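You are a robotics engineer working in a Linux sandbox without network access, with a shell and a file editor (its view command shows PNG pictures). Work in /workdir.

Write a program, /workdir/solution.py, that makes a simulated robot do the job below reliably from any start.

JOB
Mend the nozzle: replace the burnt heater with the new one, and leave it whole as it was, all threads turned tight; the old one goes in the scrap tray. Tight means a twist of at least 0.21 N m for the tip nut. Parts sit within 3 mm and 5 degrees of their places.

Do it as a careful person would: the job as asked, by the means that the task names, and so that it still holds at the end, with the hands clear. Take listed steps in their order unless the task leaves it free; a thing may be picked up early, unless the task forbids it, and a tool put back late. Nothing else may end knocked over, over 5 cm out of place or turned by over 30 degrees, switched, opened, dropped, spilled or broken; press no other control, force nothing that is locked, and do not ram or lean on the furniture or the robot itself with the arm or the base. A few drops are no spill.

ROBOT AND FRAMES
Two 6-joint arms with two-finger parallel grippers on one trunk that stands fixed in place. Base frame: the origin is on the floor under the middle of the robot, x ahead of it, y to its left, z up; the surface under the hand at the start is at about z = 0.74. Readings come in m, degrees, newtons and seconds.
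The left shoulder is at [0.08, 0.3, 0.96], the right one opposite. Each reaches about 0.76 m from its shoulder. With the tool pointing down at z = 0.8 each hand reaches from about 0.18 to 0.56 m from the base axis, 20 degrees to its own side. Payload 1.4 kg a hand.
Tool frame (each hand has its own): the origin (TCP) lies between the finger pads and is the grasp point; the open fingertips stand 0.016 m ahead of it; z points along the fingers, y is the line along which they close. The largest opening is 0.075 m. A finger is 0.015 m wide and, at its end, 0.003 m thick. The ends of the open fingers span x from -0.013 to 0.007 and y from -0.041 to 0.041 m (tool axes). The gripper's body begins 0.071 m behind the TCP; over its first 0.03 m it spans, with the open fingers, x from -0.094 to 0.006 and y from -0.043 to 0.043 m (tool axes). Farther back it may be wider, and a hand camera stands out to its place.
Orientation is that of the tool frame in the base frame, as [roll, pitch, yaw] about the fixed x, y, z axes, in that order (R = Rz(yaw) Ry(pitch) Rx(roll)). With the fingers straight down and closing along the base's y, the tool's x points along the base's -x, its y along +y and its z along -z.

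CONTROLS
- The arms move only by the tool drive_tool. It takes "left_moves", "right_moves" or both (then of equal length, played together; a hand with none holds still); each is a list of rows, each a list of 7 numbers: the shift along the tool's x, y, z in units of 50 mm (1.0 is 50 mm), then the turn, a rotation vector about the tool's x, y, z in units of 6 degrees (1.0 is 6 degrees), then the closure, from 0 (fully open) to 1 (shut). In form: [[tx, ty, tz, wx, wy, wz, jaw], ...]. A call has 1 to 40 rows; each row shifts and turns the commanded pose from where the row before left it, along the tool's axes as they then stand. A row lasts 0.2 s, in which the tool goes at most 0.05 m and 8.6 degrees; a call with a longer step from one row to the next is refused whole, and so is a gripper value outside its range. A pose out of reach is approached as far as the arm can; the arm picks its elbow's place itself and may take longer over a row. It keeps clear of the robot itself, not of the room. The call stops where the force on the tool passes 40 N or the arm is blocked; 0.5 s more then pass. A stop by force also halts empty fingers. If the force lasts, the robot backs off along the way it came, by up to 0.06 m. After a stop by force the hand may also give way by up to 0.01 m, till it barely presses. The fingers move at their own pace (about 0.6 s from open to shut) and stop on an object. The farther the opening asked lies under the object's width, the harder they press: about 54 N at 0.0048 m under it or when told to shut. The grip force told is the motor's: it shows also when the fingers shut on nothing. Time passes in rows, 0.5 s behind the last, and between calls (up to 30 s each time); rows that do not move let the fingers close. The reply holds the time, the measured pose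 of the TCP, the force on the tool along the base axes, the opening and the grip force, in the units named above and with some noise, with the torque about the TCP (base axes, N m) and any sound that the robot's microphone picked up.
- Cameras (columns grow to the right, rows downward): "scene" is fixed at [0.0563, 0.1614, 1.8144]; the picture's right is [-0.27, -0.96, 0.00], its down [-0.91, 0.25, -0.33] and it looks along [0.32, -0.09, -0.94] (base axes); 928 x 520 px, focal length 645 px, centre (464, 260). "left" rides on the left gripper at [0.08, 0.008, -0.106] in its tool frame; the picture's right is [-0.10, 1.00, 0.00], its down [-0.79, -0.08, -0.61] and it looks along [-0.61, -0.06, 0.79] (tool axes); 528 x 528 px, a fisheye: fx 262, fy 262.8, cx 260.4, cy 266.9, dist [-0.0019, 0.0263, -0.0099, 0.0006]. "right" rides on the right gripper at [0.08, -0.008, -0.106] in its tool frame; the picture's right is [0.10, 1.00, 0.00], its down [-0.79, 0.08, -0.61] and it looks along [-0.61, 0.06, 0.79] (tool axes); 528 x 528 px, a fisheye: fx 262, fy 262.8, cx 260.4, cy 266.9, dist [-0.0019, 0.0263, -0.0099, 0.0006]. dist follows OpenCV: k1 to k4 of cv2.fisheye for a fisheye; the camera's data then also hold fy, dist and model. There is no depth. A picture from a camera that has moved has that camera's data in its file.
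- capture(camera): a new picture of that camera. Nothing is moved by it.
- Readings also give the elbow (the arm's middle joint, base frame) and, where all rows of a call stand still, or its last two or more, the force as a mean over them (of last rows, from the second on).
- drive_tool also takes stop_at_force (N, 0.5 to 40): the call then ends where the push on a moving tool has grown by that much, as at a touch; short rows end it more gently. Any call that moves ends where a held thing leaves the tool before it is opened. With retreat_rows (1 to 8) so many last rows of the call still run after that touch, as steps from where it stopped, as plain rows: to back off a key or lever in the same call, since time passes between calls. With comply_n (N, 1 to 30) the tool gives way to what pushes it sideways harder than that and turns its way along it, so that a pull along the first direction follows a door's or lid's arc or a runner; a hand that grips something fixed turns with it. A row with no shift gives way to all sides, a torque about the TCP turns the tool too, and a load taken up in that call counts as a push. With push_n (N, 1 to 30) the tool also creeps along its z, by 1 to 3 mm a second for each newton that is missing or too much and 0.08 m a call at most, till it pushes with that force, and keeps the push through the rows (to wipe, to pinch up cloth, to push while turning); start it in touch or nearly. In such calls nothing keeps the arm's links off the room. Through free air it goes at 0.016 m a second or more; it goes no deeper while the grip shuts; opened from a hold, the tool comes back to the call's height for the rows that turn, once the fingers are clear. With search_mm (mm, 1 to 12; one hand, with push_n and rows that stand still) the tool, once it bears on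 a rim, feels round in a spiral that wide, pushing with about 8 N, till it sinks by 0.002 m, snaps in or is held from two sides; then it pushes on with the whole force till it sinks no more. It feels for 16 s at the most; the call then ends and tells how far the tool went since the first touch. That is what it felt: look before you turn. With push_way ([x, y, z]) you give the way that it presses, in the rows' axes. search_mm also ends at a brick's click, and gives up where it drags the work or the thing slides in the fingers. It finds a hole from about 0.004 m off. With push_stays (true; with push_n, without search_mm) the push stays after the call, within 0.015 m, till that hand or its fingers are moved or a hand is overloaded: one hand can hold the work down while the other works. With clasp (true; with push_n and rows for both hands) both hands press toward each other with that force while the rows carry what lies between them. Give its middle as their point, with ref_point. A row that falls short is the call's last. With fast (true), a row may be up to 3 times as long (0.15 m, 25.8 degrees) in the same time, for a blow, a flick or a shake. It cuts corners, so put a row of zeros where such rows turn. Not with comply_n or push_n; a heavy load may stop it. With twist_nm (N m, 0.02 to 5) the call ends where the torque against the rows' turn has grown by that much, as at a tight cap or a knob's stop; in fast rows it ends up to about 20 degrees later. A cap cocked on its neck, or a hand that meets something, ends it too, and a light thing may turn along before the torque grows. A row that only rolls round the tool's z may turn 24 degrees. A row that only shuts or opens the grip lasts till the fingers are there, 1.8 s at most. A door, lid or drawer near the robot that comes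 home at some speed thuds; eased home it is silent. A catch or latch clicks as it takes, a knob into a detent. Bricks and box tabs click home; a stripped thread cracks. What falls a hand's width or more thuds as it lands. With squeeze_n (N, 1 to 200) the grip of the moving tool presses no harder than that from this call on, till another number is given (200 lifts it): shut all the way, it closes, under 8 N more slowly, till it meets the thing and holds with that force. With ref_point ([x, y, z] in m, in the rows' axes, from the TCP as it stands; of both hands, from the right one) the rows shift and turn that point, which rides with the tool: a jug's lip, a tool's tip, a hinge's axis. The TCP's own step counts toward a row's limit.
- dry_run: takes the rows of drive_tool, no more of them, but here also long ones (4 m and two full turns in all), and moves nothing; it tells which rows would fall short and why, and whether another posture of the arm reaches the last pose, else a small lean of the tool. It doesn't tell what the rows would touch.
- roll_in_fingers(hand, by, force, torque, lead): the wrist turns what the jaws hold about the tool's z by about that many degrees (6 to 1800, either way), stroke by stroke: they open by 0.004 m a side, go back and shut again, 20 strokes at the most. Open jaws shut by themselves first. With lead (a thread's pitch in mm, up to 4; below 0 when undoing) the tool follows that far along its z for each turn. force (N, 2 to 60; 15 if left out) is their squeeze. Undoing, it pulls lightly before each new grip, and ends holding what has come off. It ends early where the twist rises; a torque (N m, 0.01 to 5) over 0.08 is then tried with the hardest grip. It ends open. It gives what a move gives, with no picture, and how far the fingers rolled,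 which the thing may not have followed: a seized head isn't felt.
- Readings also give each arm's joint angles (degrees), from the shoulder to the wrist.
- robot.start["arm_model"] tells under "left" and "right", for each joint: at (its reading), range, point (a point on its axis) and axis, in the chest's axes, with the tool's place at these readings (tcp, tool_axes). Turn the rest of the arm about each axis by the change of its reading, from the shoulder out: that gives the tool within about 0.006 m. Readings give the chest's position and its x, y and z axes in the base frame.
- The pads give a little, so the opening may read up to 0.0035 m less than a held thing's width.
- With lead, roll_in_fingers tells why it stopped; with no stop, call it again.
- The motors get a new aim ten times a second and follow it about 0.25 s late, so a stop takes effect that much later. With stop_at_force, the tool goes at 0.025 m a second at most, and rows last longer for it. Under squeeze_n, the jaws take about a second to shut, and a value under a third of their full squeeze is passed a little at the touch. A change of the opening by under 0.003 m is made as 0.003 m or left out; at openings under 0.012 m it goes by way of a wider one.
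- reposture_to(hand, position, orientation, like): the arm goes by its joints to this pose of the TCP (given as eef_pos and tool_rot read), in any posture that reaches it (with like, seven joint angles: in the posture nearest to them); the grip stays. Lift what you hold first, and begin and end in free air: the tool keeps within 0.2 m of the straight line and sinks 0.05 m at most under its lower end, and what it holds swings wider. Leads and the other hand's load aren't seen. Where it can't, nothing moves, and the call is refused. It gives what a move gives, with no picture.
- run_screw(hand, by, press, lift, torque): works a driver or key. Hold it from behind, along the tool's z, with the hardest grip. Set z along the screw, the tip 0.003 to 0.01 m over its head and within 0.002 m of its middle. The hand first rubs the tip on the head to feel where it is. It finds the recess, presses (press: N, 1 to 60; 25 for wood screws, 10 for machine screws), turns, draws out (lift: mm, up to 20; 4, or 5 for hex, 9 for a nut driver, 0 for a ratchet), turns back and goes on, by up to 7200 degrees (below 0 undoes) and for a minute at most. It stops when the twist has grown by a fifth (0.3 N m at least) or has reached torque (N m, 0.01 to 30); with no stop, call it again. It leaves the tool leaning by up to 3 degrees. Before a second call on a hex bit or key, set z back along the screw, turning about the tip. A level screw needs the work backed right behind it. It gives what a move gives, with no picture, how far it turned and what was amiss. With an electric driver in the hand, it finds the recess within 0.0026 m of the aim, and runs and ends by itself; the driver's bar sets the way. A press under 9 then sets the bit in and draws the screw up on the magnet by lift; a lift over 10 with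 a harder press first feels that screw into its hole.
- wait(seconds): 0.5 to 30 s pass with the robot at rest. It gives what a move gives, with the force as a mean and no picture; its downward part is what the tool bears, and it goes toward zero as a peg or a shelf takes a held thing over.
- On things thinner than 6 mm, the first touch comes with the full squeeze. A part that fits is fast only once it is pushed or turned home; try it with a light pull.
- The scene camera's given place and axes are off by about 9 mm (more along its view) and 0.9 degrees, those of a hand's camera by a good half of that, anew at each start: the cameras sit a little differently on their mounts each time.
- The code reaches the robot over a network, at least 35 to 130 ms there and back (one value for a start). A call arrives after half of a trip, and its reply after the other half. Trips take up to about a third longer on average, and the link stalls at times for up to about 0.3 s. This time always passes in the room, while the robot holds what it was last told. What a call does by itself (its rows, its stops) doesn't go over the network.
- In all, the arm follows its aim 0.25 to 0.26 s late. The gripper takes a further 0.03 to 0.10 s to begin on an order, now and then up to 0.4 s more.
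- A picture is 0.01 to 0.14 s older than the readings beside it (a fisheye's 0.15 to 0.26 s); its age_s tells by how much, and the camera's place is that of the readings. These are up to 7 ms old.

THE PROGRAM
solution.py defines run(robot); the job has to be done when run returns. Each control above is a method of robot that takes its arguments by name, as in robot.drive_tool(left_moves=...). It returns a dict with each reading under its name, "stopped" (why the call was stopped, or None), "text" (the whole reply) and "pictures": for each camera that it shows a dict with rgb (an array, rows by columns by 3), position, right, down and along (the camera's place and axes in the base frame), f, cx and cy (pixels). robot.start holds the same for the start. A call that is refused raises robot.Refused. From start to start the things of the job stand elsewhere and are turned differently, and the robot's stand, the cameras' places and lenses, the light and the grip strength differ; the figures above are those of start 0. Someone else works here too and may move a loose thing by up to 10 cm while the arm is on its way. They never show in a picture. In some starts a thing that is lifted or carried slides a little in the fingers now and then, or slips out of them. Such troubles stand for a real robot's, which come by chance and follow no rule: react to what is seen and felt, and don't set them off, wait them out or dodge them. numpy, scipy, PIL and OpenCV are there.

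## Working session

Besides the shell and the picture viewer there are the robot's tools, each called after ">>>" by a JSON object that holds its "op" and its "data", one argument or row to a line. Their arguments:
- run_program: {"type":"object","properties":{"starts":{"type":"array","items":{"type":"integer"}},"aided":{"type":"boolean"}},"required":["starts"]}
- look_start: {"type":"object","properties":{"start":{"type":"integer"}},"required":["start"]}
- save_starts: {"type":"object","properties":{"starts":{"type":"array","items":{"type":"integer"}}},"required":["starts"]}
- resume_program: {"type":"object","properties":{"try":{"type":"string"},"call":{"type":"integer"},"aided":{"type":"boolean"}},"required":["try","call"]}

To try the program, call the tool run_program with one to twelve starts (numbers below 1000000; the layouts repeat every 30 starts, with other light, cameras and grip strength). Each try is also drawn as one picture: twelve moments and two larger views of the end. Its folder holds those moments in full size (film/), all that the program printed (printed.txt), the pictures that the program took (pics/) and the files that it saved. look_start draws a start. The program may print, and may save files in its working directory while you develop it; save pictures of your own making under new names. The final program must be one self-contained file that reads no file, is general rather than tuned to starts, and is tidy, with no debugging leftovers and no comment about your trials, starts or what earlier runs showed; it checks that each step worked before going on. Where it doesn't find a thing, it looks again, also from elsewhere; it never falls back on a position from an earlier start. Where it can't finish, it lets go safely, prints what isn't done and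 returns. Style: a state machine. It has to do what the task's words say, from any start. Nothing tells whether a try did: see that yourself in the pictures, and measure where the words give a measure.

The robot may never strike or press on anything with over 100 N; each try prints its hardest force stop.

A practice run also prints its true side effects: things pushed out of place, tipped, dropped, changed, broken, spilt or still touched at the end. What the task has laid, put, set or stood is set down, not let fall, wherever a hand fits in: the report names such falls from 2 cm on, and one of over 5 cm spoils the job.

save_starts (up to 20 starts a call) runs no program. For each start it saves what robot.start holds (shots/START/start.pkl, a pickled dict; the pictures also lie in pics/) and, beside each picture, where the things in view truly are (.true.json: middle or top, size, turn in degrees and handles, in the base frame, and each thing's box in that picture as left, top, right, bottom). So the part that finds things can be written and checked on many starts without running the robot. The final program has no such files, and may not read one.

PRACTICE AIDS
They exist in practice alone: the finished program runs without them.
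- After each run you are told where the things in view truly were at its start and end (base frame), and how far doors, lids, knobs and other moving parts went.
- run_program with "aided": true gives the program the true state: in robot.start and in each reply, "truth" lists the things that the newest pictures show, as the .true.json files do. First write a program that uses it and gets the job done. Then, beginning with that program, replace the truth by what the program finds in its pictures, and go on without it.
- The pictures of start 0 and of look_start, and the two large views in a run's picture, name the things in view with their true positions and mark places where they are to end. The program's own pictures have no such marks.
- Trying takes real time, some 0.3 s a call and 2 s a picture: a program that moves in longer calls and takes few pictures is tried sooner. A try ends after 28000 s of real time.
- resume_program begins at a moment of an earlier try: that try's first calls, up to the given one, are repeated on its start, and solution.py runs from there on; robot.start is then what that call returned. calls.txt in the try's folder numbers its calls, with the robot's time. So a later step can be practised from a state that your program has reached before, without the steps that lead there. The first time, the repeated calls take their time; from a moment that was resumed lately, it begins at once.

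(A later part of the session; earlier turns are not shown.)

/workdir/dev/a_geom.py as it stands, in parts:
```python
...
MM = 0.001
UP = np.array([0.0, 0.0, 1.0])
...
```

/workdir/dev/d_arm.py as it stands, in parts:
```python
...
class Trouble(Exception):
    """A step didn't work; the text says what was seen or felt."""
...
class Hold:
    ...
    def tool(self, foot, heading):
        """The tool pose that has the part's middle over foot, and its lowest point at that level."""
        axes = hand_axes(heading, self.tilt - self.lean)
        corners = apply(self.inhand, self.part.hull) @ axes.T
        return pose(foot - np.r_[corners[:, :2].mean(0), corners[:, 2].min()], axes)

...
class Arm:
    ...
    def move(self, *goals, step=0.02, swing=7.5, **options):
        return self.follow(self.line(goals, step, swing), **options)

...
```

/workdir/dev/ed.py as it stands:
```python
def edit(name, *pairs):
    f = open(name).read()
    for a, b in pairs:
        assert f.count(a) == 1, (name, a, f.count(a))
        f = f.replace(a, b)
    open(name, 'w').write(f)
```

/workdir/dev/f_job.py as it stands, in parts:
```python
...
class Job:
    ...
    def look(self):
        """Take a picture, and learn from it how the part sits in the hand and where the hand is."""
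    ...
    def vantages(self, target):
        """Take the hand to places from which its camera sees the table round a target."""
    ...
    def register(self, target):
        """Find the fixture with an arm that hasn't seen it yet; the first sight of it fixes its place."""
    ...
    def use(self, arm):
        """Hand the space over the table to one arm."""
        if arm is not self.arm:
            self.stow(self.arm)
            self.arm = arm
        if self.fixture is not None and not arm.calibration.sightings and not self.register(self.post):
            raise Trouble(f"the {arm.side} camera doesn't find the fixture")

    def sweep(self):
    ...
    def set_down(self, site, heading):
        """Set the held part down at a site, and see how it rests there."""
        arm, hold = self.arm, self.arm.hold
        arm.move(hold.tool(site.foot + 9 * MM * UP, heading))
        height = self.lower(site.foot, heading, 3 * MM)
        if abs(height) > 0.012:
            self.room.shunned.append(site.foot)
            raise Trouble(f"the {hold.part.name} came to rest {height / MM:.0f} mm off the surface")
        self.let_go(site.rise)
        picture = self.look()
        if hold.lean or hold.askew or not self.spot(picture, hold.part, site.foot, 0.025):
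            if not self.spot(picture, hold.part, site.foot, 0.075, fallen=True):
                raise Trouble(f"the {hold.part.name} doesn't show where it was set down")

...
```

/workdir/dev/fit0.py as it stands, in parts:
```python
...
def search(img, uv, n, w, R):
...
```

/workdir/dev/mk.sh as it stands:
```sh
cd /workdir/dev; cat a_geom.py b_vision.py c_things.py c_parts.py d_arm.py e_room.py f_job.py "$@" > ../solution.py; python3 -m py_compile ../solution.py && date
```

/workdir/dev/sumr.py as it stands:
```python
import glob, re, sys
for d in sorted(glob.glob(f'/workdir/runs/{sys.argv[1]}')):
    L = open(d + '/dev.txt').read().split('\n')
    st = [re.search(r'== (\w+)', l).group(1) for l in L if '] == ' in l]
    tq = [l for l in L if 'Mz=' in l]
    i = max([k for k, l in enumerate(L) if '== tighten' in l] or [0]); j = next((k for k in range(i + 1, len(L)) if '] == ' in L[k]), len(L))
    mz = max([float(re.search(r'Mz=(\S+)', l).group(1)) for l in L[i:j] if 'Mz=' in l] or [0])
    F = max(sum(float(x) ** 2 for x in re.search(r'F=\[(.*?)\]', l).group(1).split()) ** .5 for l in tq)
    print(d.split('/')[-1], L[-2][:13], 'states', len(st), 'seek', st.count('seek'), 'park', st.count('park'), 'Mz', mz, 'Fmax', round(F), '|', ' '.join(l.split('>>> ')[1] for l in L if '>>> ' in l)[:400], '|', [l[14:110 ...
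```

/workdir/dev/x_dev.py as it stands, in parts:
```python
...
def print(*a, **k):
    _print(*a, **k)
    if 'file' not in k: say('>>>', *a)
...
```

>>> {"op": "run_program", "data": {
  "starts": [30,31,32,33,34,35,36,37,38,39,40,41],
  "aided": true
}}

```text
start 30: the program ran to its end; ended at 1061 s after 772 calls; force stops 0; side effects: none; picture: runs/044_start30/film.png
truly, at the start (base frame, m): new heater middle [0.28, -0.023, 0.768], turned -23.0 degrees; shield tube middle [0.48, 0.1, 0.823], turned -90.0 degrees; insulating ring middle [0.48, 0.1, 0.853], turned -90.0 degrees; tip nut middle [0.48, 0.1, 0.865], turned -90.0 degrees; tip cap middle [0.48, 0.1, 0.881], turned -90.0 degrees; burnt heater middle [0.48, 0.1, 0.817], turned -90.0 degrees; scrap top [0.5, -0.18, 0.744], turned -90.0 degrees; scrap tray middle [0.5, -0.18, 0.754], turned -90.0 degrees; core middle [0.249, 0.08, 0.764], turned -78.0 degrees; leaflet middle [0.758, 0.129, 0.873], turned -99.0 degrees
truly, at the end (base frame, m): new heater middle [0.48, 0.1, 0.817], turned 18.0 degrees; shield tube middle [0.48, 0.099, 0.823], turned -92.0 degrees; insulating ring middle [0.48, 0.1, 0.853], turned -93.0 degrees; tip nut middle [0.48, 0.1, 0.865], turned -78.0 degrees; tip cap middle [0.48, 0.1, 0.881], turned -90.0 degrees; burnt heater middle [0.499, -0.182, 0.771], turned -141.0 degrees; scrap top [0.5, -0.18, 0.744], turned -90.0 degrees; scrap tray middle [0.5, -0.18, 0.754], turned -90.0 degrees; core middle [0.249, 0.08, 0.764], turned -78.0 degrees
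The nozzle is mended.
end wind_up clock 1061.3 calls 772

start 31: the program ran to its end; ended at 1180 s after 893 calls; force stops 0; side effects: none; picture: runs/044_start31/film.png
truly, at the start (base frame, m): new heater middle [0.588, 0.097, 0.768], turned -61.0 degrees; shield tube middle [0.48, 0.05, 0.823], turned -90.0 degrees; insulating ring middle [0.48, 0.05, 0.853], turned -90.0 degrees; tip nut middle [0.48, 0.05, 0.865], turned -90.0 degrees; tip cap middle [0.48, 0.05, 0.881], turned -90.0 degrees; burnt heater middle [0.48, 0.05, 0.817], turned -90.0 degrees; scrap top [0.479, -0.153, 0.744], turned 106.0 degrees; scrap tray middle [0.479, -0.153, 0.754], turned 106.0 degrees; core middle [0.249, 0.03, 0.764], turned -78.0 degrees; leaflet middle [0.79, 0.117, 0.873], turned -71.0 degrees
truly, at the end (base frame, m): new heater middle [0.48, 0.05, 0.817], turned -74.0 degrees; shield tube middle [0.48, 0.05, 0.823], turned -92.0 degrees; insulating ring middle [0.48, 0.05, 0.853], turned -69.0 degrees; tip nut middle [0.48, 0.05, 0.865], turned -80.0 degrees; tip cap middle [0.48, 0.05, 0.881], turned -90.0 degrees; burnt heater middle [0.468, -0.141, 0.771], turned -111.0 degrees; scrap top [0.479, -0.154, 0.744], turned 107.0 degrees; scrap tray middle [0.479, -0.154, 0.754], turned 107.0 degrees; core middle [0.249, 0.03, 0.764], turned -78.0 degrees
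Trouble: the insulating ring has left the fingers.
The nozzle is mended.
end wind_up clock 1179.9 calls 893

start 32: the program ran to its end; ended at 1180 s after 812 calls; force stops 0; side effects: none; picture: runs/044_start32/film.png
truly, at the start (base frame, m): new heater middle [0.557, -0.076, 0.768], turned -3.0 degrees; shield tube middle [0.48, 0.05, 0.823], turned -90.0 degrees; insulating ring middle [0.48, 0.05, 0.853], turned -90.0 degrees; tip nut middle [0.48, 0.05, 0.865], turned -90.0 degrees; tip cap middle [0.48, 0.05, 0.881], turned -90.0 degrees; burnt heater middle [0.48, 0.05, 0.817], turned -90.0 degrees; scrap top [0.5, -0.23, 0.744], turned -90.0 degrees; scrap tray middle [0.5, -0.23, 0.754], turned -90.0 degrees; core middle [0.249, 0.03, 0.764], turned -78.0 degrees; leaflet middle [0.697, 0.001, 0.873], turned -87.0 degrees
truly, at the end (base frame, m): new heater middle [0.48, 0.05, 0.817], turned -17.0 degrees; shield tube middle [0.48, 0.05, 0.823], turned -92.0 degrees; insulating ring middle [0.48, 0.05, 0.853], turned -93.0 degrees; tip nut middle [0.48, 0.05, 0.865], turned -84.0 degrees; tip cap middle [0.48, 0.05, 0.881], turned -90.0 degrees; burnt heater middle [0.497, -0.238, 0.771], turned -141.0 degrees; scrap top [0.5, -0.23, 0.744], turned -90.0 degrees; scrap tray middle [0.5, -0.23, 0.754], turned -90.0 degrees; core middle [0.249, 0.03, 0.764], turned -78.0 degrees
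The nozzle is mended.
end wind_up clock 1179.8 calls 812

start 33: the program ran to its end; ended at 1165 s after 857 calls; force stops 1, the hardest at 40 N; side effects: none; picture: runs/044_start33/film.png
truly, at the start (base frame, m): new heater middle [0.646, -0.066, 0.768], turned 50.0 degrees; shield tube middle [0.48, 0.1, 0.823], turned -90.0 degrees; insulating ring middle [0.48, 0.1, 0.853], turned -90.0 degrees; tip nut middle [0.48, 0.1, 0.865], turned -90.0 degrees; tip cap middle [0.48, 0.1, 0.881], turned -90.0 degrees; burnt heater middle [0.48, 0.1, 0.817], turned -90.0 degrees; scrap top [0.5, -0.18, 0.744], turned -90.0 degrees; scrap tray middle [0.5, -0.18, 0.754], turned -90.0 degrees; leaflet middle [0.675, 0.215, 0.873], turned -93.0 degrees; core middle [0.249, 0.08, 0.764], turned -78.0 degrees
truly, at the end (base frame, m): new heater middle [0.48, 0.1, 0.817], turned 110.0 degrees; shield tube middle [0.479, 0.1, 0.823], turned -104.0 degrees; insulating ring middle [0.48, 0.1, 0.853], turned 158.0 degrees; tip nut middle [0.48, 0.1, 0.865], turned -79.0 degrees; tip cap middle [0.48, 0.1, 0.881], turned -90.0 degrees; burnt heater middle [0.5, -0.181, 0.771], turned -142.0 degrees; scrap top [0.5, -0.18, 0.744], turned -90.0 degrees; scrap tray middle [0.5, -0.18, 0.754], turned -90.0 degrees; leaflet middle [0.675, 0.215, 0.873], turned -93.0 degrees; core middle [0.249, 0.08, 0.764], turned -78.0 degrees
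Trouble: the right hand was stopped: stopped in row 4 (right hand): the force on the tool passed its limit at 40 N (the readings are from after the stop); the commanded pose is now the measured one.
The nozzle is mended.
end wind_up clock 1164.7 calls 857

start 34: the program ran to its end; ended at 1093 s after 778 calls; force stops 0; side effects: none; picture: runs/044_start34/film.png
truly, at the start (base frame, m): new heater middle [0.35, 0.079, 0.768], turned -36.0 degrees; shield tube middle [0.48, 0.1, 0.823], turned -90.0 degrees; insulating ring middle [0.48, 0.1, 0.853], turned -90.0 degrees; tip nut middle [0.48, 0.1, 0.865], turned -90.0 degrees; tip cap middle [0.48, 0.1, 0.881], turned -90.0 degrees; burnt heater middle [0.48, 0.1, 0.817], turned -90.0 degrees; scrap top [0.45, -0.123, 0.744], turned 9.0 degrees; scrap tray middle [0.45, -0.123, 0.754], turned 9.0 degrees; core middle [0.249, 0.08, 0.764], turned -78.0 degrees
truly, at the end (base frame, m): new heater middle [0.48, 0.1, 0.817], turned -24.0 degrees; shield tube middle [0.479, 0.1, 0.823], turned -82.0 degrees; insulating ring middle [0.48, 0.1, 0.853], turned -93.0 degrees; tip nut middle [0.48, 0.1, 0.865], turned -77.0 degrees; tip cap middle [0.48, 0.1, 0.881], turned -91.0 degrees; burnt heater middle [0.426, -0.119, 0.771], turned -115.0 degrees; scrap top [0.45, -0.123, 0.744], turned 9.0 degrees; scrap tray middle [0.45, -0.123, 0.754], turned 9.0 degrees; core middle [0.249, 0.08, 0.764], turned -78.0 degrees
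The nozzle is mended.
end wind_up clock 1092.7 calls 778

start 35: the program ran to its end; ended at 1004 s after 760 calls; force stops 0; side effects: none; picture: runs/044_start35/film.png
truly, at the start (base frame, m): new heater middle [0.537, 0.319, 0.768], turned -35.0 degrees; shield tube middle [0.48, 0.2, 0.823], turned -90.0 degrees; insulating ring middle [0.48, 0.2, 0.853], turned -90.0 degrees; tip nut middle [0.48, 0.2, 0.865], turned -90.0 degrees; tip cap middle [0.48, 0.2, 0.881], turned -90.0 degrees; burnt heater middle [0.48, 0.2, 0.817], turned -90.0 degrees; scrap top [0.512, 0.014, 0.744], turned 22.0 degrees; core middle [0.249, 0.18, 0.764], turned -78.0 degrees; scrap tray middle [0.512, 0.014, 0.754], turned 22.0 degrees; leaflet middle [0.755, 0.088, 0.873], turned -87.0 degrees
truly, at the end (base frame, m): new heater middle [0.48, 0.2, 0.817], turned -71.0 degrees; shield tube middle [0.48, 0.2, 0.823], turned -90.0 degrees; insulating ring middle [0.48, 0.2, 0.853], turned -111.0 degrees; tip nut middle [0.48, 0.2, 0.865], turned -64.0 degrees; tip cap middle [0.48, 0.2, 0.881], turned -87.0 degrees; burnt heater middle [0.517, 0.009, 0.771], turned -110.0 degrees; scrap top [0.512, 0.014, 0.744], turned 22.0 degrees; core middle [0.249, 0.18, 0.764], turned -78.0 degrees
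The nozzle is mended.
end wind_up clock 1004.2 calls 760

start 36: the program ran to its end; ended at 1055 s after 777 calls; force stops 0; side effects: none; picture: runs/044_start36/film.png
truly, at the start (base frame, m): new heater middle [0.399, 0.016, 0.768], turned 19.0 degrees; shield tube middle [0.48, 0.1, 0.823], turned -90.0 degrees; insulating ring middle [0.48, 0.1, 0.853], turned -90.0 degrees; tip nut middle [0.48, 0.1, 0.865], turned -90.0 degrees; tip cap middle [0.48, 0.1, 0.881], turned -90.0 degrees; burnt heater middle [0.48, 0.1, 0.817], turned -90.0 degrees; scrap top [0.565, -0.064, 0.744], turned -84.0 degrees; core middle [0.249, 0.08, 0.764], turned -78.0 degrees; scrap tray middle [0.565, -0.064, 0.754], turned -84.0 degrees; leaflet middle [0.751, 0.153, 0.873], turned -87.0 degrees
truly, at the end (base frame, m): shield tube middle [0.48, 0.1, 0.823], turned -92.0 degrees; insulating ring middle [0.48, 0.1, 0.853], turned -92.0 degrees; tip nut middle [0.48, 0.1, 0.865], turned -79.0 degrees; tip cap middle [0.48, 0.1, 0.881], turned -90.0 degrees; burnt heater middle [0.554, -0.046, 0.771], turned -100.0 degrees; scrap top [0.565, -0.064, 0.744], turned -84.0 degrees; core middle [0.249, 0.08, 0.764], turned -78.0 degrees
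The nozzle is mended.
end wind_up clock 1055.4 calls 777

start 37: the program ran to its end; ended at 1087 s after 785 calls; force stops 0; side effects: none; picture: runs/044_start37/film.png
truly, at the start (base frame, m): new heater middle [0.574, -0.01, 0.768], turned 83.0 degrees; shield tube middle [0.48, 0.05, 0.823], turned -90.0 degrees; insulating ring middle [0.48, 0.05, 0.853], turned -90.0 degrees; tip nut middle [0.48, 0.05, 0.865], turned -90.0 degrees; tip cap middle [0.48, 0.05, 0.881], turned -90.0 degrees; burnt heater middle [0.48, 0.05, 0.817], turned -90.0 degrees; scrap top [0.456, -0.197, 0.744], turned 146.0 degrees; scrap tray middle [0.456, -0.197, 0.754], turned 146.0 degrees; core middle [0.249, 0.03, 0.764], turned -78.0 degrees
truly, at the end (base frame, m): new heater middle [0.48, 0.05, 0.817], turned 113.0 degrees; shield tube middle [0.48, 0.05, 0.823], turned -91.0 degrees; insulating ring middle [0.48, 0.05, 0.853], turned -92.0 degrees; tip nut middle [0.48, 0.05, 0.865], turned -83.0 degrees; tip cap middle [0.48, 0.05, 0.881], turned -90.0 degrees; burnt heater middle [0.445, -0.174, 0.771], turned -110.0 degrees; scrap top [0.456, -0.197, 0.744], turned 146.0 degrees; scrap tray middle [0.456, -0.197, 0.754], turned 146.0 degrees; core middle [0.249, 0.03, 0.764], turned -78.0 degrees
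The nozzle is mended.
end wind_up clock 1086.6 calls 785

start 38: the program ran to its end; ended at 1001 s after 753 calls; force stops 0; side effects: none; picture: runs/044_start38/film.png
truly, at the start (base frame, m): new heater middle [0.407, 0.176, 0.768], turned 140.0 degrees; shield tube middle [0.48, 0.15, 0.823], turned -90.0 degrees; insulating ring middle [0.48, 0.15, 0.853], turned -90.0 degrees; tip nut middle [0.48, 0.15, 0.865], turned -90.0 degrees; tip cap middle [0.48, 0.15, 0.881], turned -90.0 degrees; burnt heater middle [0.48, 0.15, 0.817], turned -90.0 degrees; scrap top [0.529, -0.044, 0.744], turned -3.0 degrees; core middle [0.249, 0.13, 0.764], turned -78.0 degrees; scrap tray middle [0.529, -0.044, 0.754], turned -3.0 degrees; leaflet middle [0.731, 0.116, 0.873], turned -94.0 degrees
truly, at the end (base frame, m): shield tube middle [0.48, 0.15, 0.823], turned -92.0 degrees; insulating ring middle [0.48, 0.15, 0.853], turned -93.0 degrees; tip nut middle [0.48, 0.15, 0.865], turned -70.0 degrees; tip cap middle [0.48, 0.15, 0.881], turned -92.0 degrees; burnt heater middle [0.512, -0.036, 0.771], turned -108.0 degrees; scrap top [0.529, -0.044, 0.744], turned -3.0 degrees; core middle [0.249, 0.13, 0.764], turned -78.0 degrees
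The nozzle is mended.
end wind_up clock 1000.8 calls 753

start 39: the program ran to its end; ended at 1032 s after 786 calls; force stops 0; side effects: none; picture: runs/044_start39/film.png
truly, at the start (base frame, m): new heater middle [0.568, 0.092, 0.768], turned -135.0 degrees; shield tube middle [0.48, 0.1, 0.823], turned -90.0 degrees; insulating ring middle [0.48, 0.1, 0.853], turned -90.0 degrees; tip nut middle [0.48, 0.1, 0.865], turned -90.0 degrees; tip cap middle [0.48, 0.1, 0.881], turned -90.0 degrees; burnt heater middle [0.48, 0.1, 0.817], turned -90.0 degrees; scrap top [0.514, -0.117, 0.744], turned 108.0 degrees; scrap tray middle [0.514, -0.117, 0.754], turned 108.0 degrees; core middle [0.249, 0.08, 0.764], turned -78.0 degrees; leaflet middle [0.737, 0.191, 0.873], turned -85.0 degrees
truly, at the end (base frame, m): shield tube middle [0.479, 0.1, 0.823], turned -92.0 degrees; insulating ring middle [0.48, 0.1, 0.853], turned -93.0 degrees; tip nut middle [0.48, 0.1, 0.865], turned -75.0 degrees; tip cap middle [0.48, 0.1, 0.881], turned -90.0 degrees; burnt heater middle [0.502, -0.101, 0.771], turned -108.0 degrees; scrap top [0.514, -0.117, 0.744], turned 108.0 degrees; core middle [0.249, 0.08, 0.764], turned -78.0 degrees; scrap tray middle [0.514, -0.117, 0.754], turned 108.0 degrees
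The nozzle is mended.
end wind_up clock 1032.4 calls 786

start 40: the program ran to its end; ended at 1052 s after 785 calls; force stops 0; side effects: none; picture: runs/044_start40/film.png
truly, at the start (base frame, m): new heater middle [0.533, -0.028, 0.768], turned 2.0 degrees; shield tube middle [0.48, 0.1, 0.823], turned -90.0 degrees; insulating ring middle [0.48, 0.1, 0.853], turned -90.0 degrees; tip nut middle [0.48, 0.1, 0.865], turned -90.0 degrees; tip cap middle [0.48, 0.1, 0.881], turned -90.0 degrees; burnt heater middle [0.48, 0.1, 0.817], turned -90.0 degrees; scrap top [0.5, -0.18, 0.744], turned -90.0 degrees; scrap tray middle [0.5, -0.18, 0.754], turned -90.0 degrees; core middle [0.249, 0.08, 0.764], turned -78.0 degrees; leaflet middle [0.727, 0.07, 0.873], turned -108.0 degrees
truly, at the end (base frame, m): new heater middle [0.48, 0.1, 0.817], turned 12.0 degrees; shield tube middle [0.48, 0.1, 0.823], turned -92.0 degrees; insulating ring middle [0.48, 0.1, 0.853], turned -93.0 degrees; tip nut middle [0.48, 0.1, 0.865], turned -79.0 degrees; tip cap middle [0.48, 0.1, 0.881], turned -91.0 degrees; burnt heater middle [0.501, -0.185, 0.771], turned -142.0 degrees; scrap top [0.5, -0.18, 0.744], turned -90.0 degrees; scrap tray middle [0.5, -0.18, 0.754], turned -90.0 degrees; core middle [0.249, 0.08, 0.764], turned -78.0 degrees
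The nozzle is mended.
end wind_up clock 1051.7 calls 785

start 41: the program ran to its end; ended at 992 s after 743 calls; force stops 0; side effects: none; picture: runs/044_start41/film.png
truly, at the start (base frame, m): new heater middle [0.375, 0.037, 0.768], turned -148.0 degrees; shield tube middle [0.48, 0.1, 0.823], turned -90.0 degrees; insulating ring middle [0.48, 0.1, 0.853], turned -90.0 degrees; tip nut middle [0.48, 0.1, 0.865], turned -90.0 degrees; tip cap middle [0.48, 0.1, 0.881], turned -90.0 degrees; burnt heater middle [0.48, 0.1, 0.817], turned -90.0 degrees; scrap top [0.411, -0.078, 0.744], turned 177.0 degrees; scrap tray middle [0.411, -0.078, 0.754], turned 177.0 degrees; core middle [0.249, 0.08, 0.764], turned -78.0 degrees; leaflet middle [0.696, 0.012, 0.873], turned -88.0 degrees
truly, at the end (base frame, m): new heater middle [0.48, 0.1, 0.817], turned -135.0 degrees; shield tube middle [0.48, 0.1, 0.823], turned -100.0 degrees; insulating ring middle [0.48, 0.1, 0.853], turned -171.0 degrees; tip nut middle [0.48, 0.1, 0.865], turned -79.0 degrees; tip cap middle [0.48, 0.1, 0.881], turned -90.0 degrees; burnt heater middle [0.415, -0.081, 0.771], turned -111.0 degrees; scrap top [0.411, -0.078, 0.744], turned 177.0 degrees; core middle [0.249, 0.08, 0.764], turned -78.0 degrees; scrap tray middle [0.411, -0.078, 0.754], turned 177.0 degrees
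The nozzle is mended.
end wind_up clock 992.4 calls 743
```

```bash
cd /workdir/dev && grep -n "force on the tool" /workdir/runs/044_start33/dev.txt | head -1 | cut -c1-40; n=$(grep -n "force on the tool" /workdir/runs/044_start33/dev.txt | head -1 | cut -d: -f1); sed -n "$((n-22)),$((n+22))p" /workdir/runs/044_start33/dev.txt | cut -c1-210 | sed 's/trim=\[[^]]*\]//'
```

```text
348:[ 346  515.6]    !! stopped in row 4
[ 324  484.5]   look#39 sighted=False 
[ 324  484.5]   spot burnt heater r=0.025 -> True [ 508.1 -177.2  747. ] axis=[ 0.01 -0.    1.  ] err=[-9.6 -5.2  3.5] truetilt=0 scores=[(0.71, 1)]
[ 324  484.5] == pick_up part=new heater arm=right stack=0 cpu=18
[ 325  486.6]       r n=0 grip=[  28.9 -284.8  110.1] hd=15.4 lag=[ 0.1 -1.  -0.6  0.6  0.1  0.1] F=[ 0. -0. -1.] Mz=0.0 gap=53.5 
[ 326  490.3]       r n=14 grip=[ 178.7 -156.5  108.2] hd=3.0 lag=[ 0.3  1.1 -0.8 -0.2  0.6  0.6] F=[-2. -1. -0.] Mz=0.05 gap=53.5 
[ 328  491.4]   look#40 sighted=False 
[ 328  491.4]   spot new heater r=0.025 -> True [649.8 -56.5 736.6] axis=[0.02 0.01 1.  ] err=[-4.9 -9.2 -3.9] truetilt=0 scores=[(0.57, 1)]
[ 329  493.1]       r n=4 grip=[ 168.7 -161.8   61.3] hd=3.1 lag=[-0.1  0.   0.1 -0.3 -0.3 -0.2] F=[-3. -1.  0.] Mz=-0.04 gap=53.5 
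[ 331  494.2]   look#41 sighted=False 
[ 331  494.2]   spot new heater r=0.025 -> True [648.7 -56.2 737.9] axis=[0.03 0.01 1.  ] err=[-5.9 -8.9 -2.6] truetilt=0 scores=[(0.67, 1)]
[ 332  495.6]       r n=2 grip=[ 172.1 -160.5   44. ] hd=3.2 lag=[-0.3  1.2  0.4 -0.3 -0.1  0. ] F=[0. 0. 1.] Mz=0.0 gap=53.5 
[ 333  496.6]       r n=1 grip=[ 169.9 -163.3   34.3] hd=2.9 lag=[-0.4  0.8 -0.6  0.4 -0.2  0.2] F=[-3. -2.  0.] Mz=0.01 gap=53.5 
[ 334  497.6]       r n=1 grip=[ 172.8 -161.8   38.6] hd=3.0 lag=[-0.1 -1.   0.4 -0.6 -0.2 -0.3] F=[1. 1. 0.] Mz=-0.02 gap=53.5 
[ 335  498.5]       r n=1 grip=[ 171.5 -163.7   35.9] hd=2.9 lag=[ 0.1 -1.3  0.4 -0.4  0.5  0. ] F=[ 0.  1. -1.] Mz=-0.01 gap=53.5 
[ 336  499.5]       r n=1 grip=[ 170.8 -162.5   37.1] hd=3.1 lag=[ 0.2 -1.4  0.3  0.5 -0.2  0.3] F=[ 2.  0. -1.] Mz=0.04 gap=53.5 
[ 337  500.3]       r n=1 grip=[ 170.5 -163.    36.1] hd=3.0 lag=[ 0.  -0.1  0.1 -0.1 -0.1 -0.1] F=[-1. -0. -1.] Mz=0.01 gap=53.5 
[ 338  502.4]       r n=0 grip=[ 170.5 -162.9   36.2] hd=3.0 lag=[ 0.  -0.  -0.2  0.2 -0.1 -0. ] F=[ 0. -1. -0.] Mz=0.03 gap=29.2 {'squeeze_n': 40}
[ 339  504.0]       r n=4 foot=[ 163.6 -166.5   46.5] hd=3.1 lag=[ 0.  -2.  -0.6 -0.2 -0.   0. ] F=[ 2.  2. -2.] Mz=0.0 gap=29.2 
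[ 341  505.1]   look#42 sighted=False  held share=0.70 foot_in_tool=[25.6 -0.3 34.4] axis=[-0.697  0.003 -0.717] lean=4.5 foot=[ 162.6 -166.8   47.3] err=[-5.  -9.   0.7] tru
[ 341  505.1] == park part=new heater arm=right stack=0 cpu=20
[ 342  511.8]       r n=27 foot=[-131.6 -131.2   56.4] hd=44.0 lag=[ 0.4 -1.3  0.  -1.6 -0.3 -0.3] F=[ 1.  1. -2.] Mz=-0.04 gap=29.2 
[ 345  513.7]   look#43 sighted=False  held share=0.60 foot_in_tool=[25.7 -0.4 34.1] axis=[-0.699  0.014 -0.715] lean=2.6 foot=[-132.1 -131.    56.4] err=[-4.5 -1.5  6.9] tru
[ 346  515.6]    !! stopped in row 4 (right hand): the force on the tool passed its limit at 40 N (the readings are from after the stop); the commanded pose is now the measured one ['stops so far: 1, the hardes
[ 346  515.6] >>> Trouble: the right hand was stopped: stopped in row 4 (right hand): the force on the tool passed its limit at 40 N (the readings are from after the stop); the commanded pose is now the measure
[ 346  515.6] == recover part=new heater arm=right stack=0 cpu=21
[ 347  516.4]    !! None ['stops so far: 1, the hardest at 40 N']
[ 347  516.4]       r n=1 foot=[-131.6 -129.9    7.7] hd=44.1 lag=[ 0.1 -0.  -0.1  0.2  0.   0.1] F=[ 0. -1. -0.] Mz=-0.02 gap=29.2 
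[ 348  518.4]    !! None ['stops so far: 1, the hardest at 40 N']
[ 348  518.4]       r n=6 foot=[-137.7 -137.1   57.8] hd=44.1 lag=[ 0.1 -1.1 -1.2 -0.3  0.   0.1] F=[ 0. -0. -3.] Mz=-0.04 gap=29.2 
[ 348  518.4] == park part=new heater arm=right stack=0 cpu=21
[ 349  519.8]    !! None ['stops so far: 1, the hardest at 40 N']
[ 349  519.8]       r n=2 foot=[-131.1 -114.6   57.3] hd=45.8 lag=[ 0.2  0.3 -0.9 -1.6 -0.3 -0.1] F=[-0. -2. -1.] Mz=-0.01 gap=29.2 
[ 350  520.6]    !! None ['stops so far: 1, the hardest at 40 N']
[ 351  521.6]    !! None ['stops so far: 1, the hardest at 40 N']
[ 352  521.6]   look#44 sighted=False  held share=0.59 foot_in_tool=[25.8 -0.5 34. ] axis=[-0.701  0.016 -0.713] lean=2.3 foot=[-131.4 -114.4   57.4] err=[-4.7 -1.1  6.9] tru
[ 353  523.5]    !! None ['stops so far: 1, the hardest at 40 N']
[ 353  523.5]       r n=3 foot=[-128.8 -111.1    7.1] hd=45.7 lag=[ 0.   0.9  0.2 -1.3  0.2 -0. ] F=[ 1. -2.  3.] Mz=-0.01 gap=29.2 
[ 354  524.7]    !! None ['stops so far: 1, the hardest at 40 N']
[ 354  524.7]       r n=2 foot=[-124.  -104.7    7. ] hd=45.8 lag=[-0.   1.  -0.1 -0.4 -0.2 -0.1] F=[-1. -2.  2.] Mz=0.02 gap=29.2 
[ 355  526.1]    !! None ['stops so far: 1, the hardest at 40 N']
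[ 355  526.1]       r n=3 foot=[-122.8 -103.1    7.1] hd=45.8 lag=[-0.   1.4  0.5 -0.2  0.1 -0. ] F=[-1. -1.  5.] Mz=-0.01 gap=29.2 
[ 356  526.9]    !! None ['stops so far: 1, the hardest at 40 N']
[ 356  526.9]       r n=1 foot=[-122.4 -102.9    8.2] hd=45.7 lag=[ 0.   0.2 -0.1 -0.  -0.1 -0. ] F=[-0. -1.  1.] Mz=0.0 gap=29.2 
[ 357  527.9]    !! None ['stops so far: 1, the hardest at 40 N']
[ 357  527.9]       r n=0 grip=[-123.7 -103.6   45.4] hd=45.8 lag=[ 0.1  0.2 -0.1  0.  -0.   0. ] F=[-0. -0.  0.] Mz=0.01 gap=54.2 
```

```bash
cd /workdir/dev && cat > t33.py <<'E'
import re, glob, sys, numpy as np
np.set_printoptions(precision=1, suppress=True)
for pat in sys.argv[1:]:
  for d in sorted(glob.glob(f'/workdir/runs/{pat}')):
    E = {'left': [], 'right': []}; arm = 'left'; S = {'left': 0, 'right': 0}
    for l in open(d + '/dev.txt'):
        m = re.search(r'\]\s+([lr]) n=', l)
        if m: arm = {'l': 'left', 'r': 'right'}[m.group(1)]
        if 'sighted=True' in l: S[arm] += 1
        m = re.search(r'held share=([\d.]+).* err=\[([^]]*)\]', l)
        if m and float(m.group(1)) > .55: E[arm].append([float(v) for v in m.group(2).split()])
    print(d.split('/')[-1], *[f"{a[0]} sighted {S[a]:2d} n={len(E[a]):2d} max {np.abs(E[a]).max(0)}" for a in E if E[a]], sep=' | ')
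E
python3 t33.py '044_*' '031_*'
```

```text
044_start30 | l sighted 58 n=25 max [1.4 1.4 1.4] | r sighted  1 n= 3 max [4.6 1.8 7.1]
044_start31 | l sighted 80 n=32 max [2.  2.3 1.6]
044_start32 | l sighted 62 n=27 max [1.2 1.5 1.2] | r sighted  2 n= 2 max [2.2 3.5 2.9]
044_start33 | l sighted 61 n=25 max [1.1 1.4 1.7] | r sighted  1 n= 6 max [9.  9.  6.9]
044_start34 | l sighted 57 n=25 max [2.3 2.2 2.9]
044_start35 | l sighted 64 n=25 max [1.6 1.9 2.4]
044_start36 | l sighted 61 n=25 max [1.2 2.  1.6]
044_start37 | l sighted 62 n=27 max [2.5 1.5 1.3]
044_start38 | l sighted 64 n=25 max [2.5 1.  1.8]
044_start39 | l sighted 61 n=25 max [2.3 1.3 2.5]
044_start40 | l sighted 60 n=25 max [1.5 1.6 1.2] | r sighted  2 n= 2 max [4.3 1.5 5. ]
044_start41 | l sighted 62 n=25 max [1.2 1.3 2.3]
031_start13 | l sighted 59 n=26 max [1.6 2.3 2.1]
031_start15 | l sighted 68 n=27 max [1.9 1.9 1.6]
031_start16 | l sighted 62 n=25 max [2.3 1.8 3. ]
031_start17 | l sighted 61 n=26 max [2.2 3.6 1.9]
031_start19 | l sighted 56 n=25 max [2.2 2.  2.6]
031_start20 | l sighted 57 n=25 max [1.7 2.1 2.6]
031_start21 | l sighted 60 n=25 max [1.4 1.4 1.5] | r sighted  2 n= 3 max [3.6 3.6 2.5]
031_start22 | l sighted 63 n=27 max [1.6 3.3 1.9]
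031_start23 | l sighted 67 n=10 max [1.1 2.2 1.8] | r sighted  6 n= 2 max [0.6 2.  6.4]
031_start25 | l sighted 56 n=25 max [2.6 1.9 1.6]
031_start29 | l sighted 64 n=26 max [1.7 2.1 2. ]
031_start8 | l sighted 64 n=25 max [2.1 1.4 1.9]
```

```bash
cd /workdir/dev && python3 - <<'E'
from ed import edit
edit('f_job.py',
("""        \"\"\"Hand the space over the table to one arm.\"\"\"
""", """        \"\"\"Hand the space over the table to one arm; at its first turn it takes its bearings from the fixture.\"\"\"
"""),
("""        if self.fixture is not None and not arm.calibration.sightings and not self.register(self.post):
            raise Trouble(f"the {arm.side} camera doesn't find the fixture")
""", """        if self.fixture is None or arm.calibration.sightings:
            return
        if not self.register(self.post):
            raise Trouble(f"the {arm.side} camera doesn't find the fixture")
        for _ in self.vantages(self.post):
            self.look()
"""),
("        arm.move(hold.tool(site.foot + 9 * MM * UP, heading))\n", "        arm.move(hold.tool(site.foot + 0.01 * UP, heading), step=0.008)\n"))
E
sh mk.sh x_dev.py; python3 sumr.py '044_*' | cut -c1-200
```

```text
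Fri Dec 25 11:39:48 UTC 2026
044_start30 [ 772 1061.3] states 41 seek 0 park 5 Mz 0.49 Fmax 13 | The nozzle is mended. | ["!! None ['heard: pop']"]
044_start31 [ 893 1179.9] states 50 seek 1 park 8 Mz 0.51 Fmax 12 | Trouble: the insulating ring has left the fingers. The nozzle is mended. | ["!! None ['heard: pop']", '!! stopped in row 26 (left ha
044_start32 [ 812 1179.8] states 42 seek 0 park 6 Mz 0.62 Fmax 12 | The nozzle is mended. | ["!! None ['heard: pop']"]
044_start33 [ 857 1164.7] states 45 seek 0 park 7 Mz 0.5 Fmax 12 | Trouble: the right hand was stopped: stopped in row 4 (right hand): the force on the tool passed its limit at 40 N (the readings are 
044_start34 [ 778 1092.7] states 35 seek 0 park 4 Mz 0.6 Fmax 22 | The nozzle is mended. | ["!! None ['heard: pop']"]
044_start35 [ 760 1004.2] states 36 seek 0 park 4 Mz 0.57 Fmax 13 | The nozzle is mended. | ["!! None ['heard: pop']"]
044_start36 [ 777 1055.4] states 35 seek 0 park 4 Mz 0.56 Fmax 12 | The nozzle is mended. | ["!! None ['heard: pop']"]
044_start37 [ 785 1086.6] states 38 seek 0 park 5 Mz 0.49 Fmax 10 | The nozzle is mended. | ["!! None ['heard: pop']"]
044_start38 [ 753 1000.8] states 35 seek 0 park 4 Mz 0.5 Fmax 13 | The nozzle is mended. | ["!! None ['heard: pop']"]
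044_start39 [ 786 1032.4] states 35 seek 0 park 4 Mz 0.49 Fmax 11 | The nozzle is mended. | ["!! None ['heard: pop']"]
044_start40 [ 785 1051.7] states 40 seek 0 park 5 Mz 0.57 Fmax 12 | The nozzle is mended. | ["!! None ['heard: pop']"]
044_start41 [ 743  992.4] states 35 seek 0 park 4 Mz 0.5 Fmax 16 | The nozzle is mended. | ["!! None ['heard: pop']"]
```

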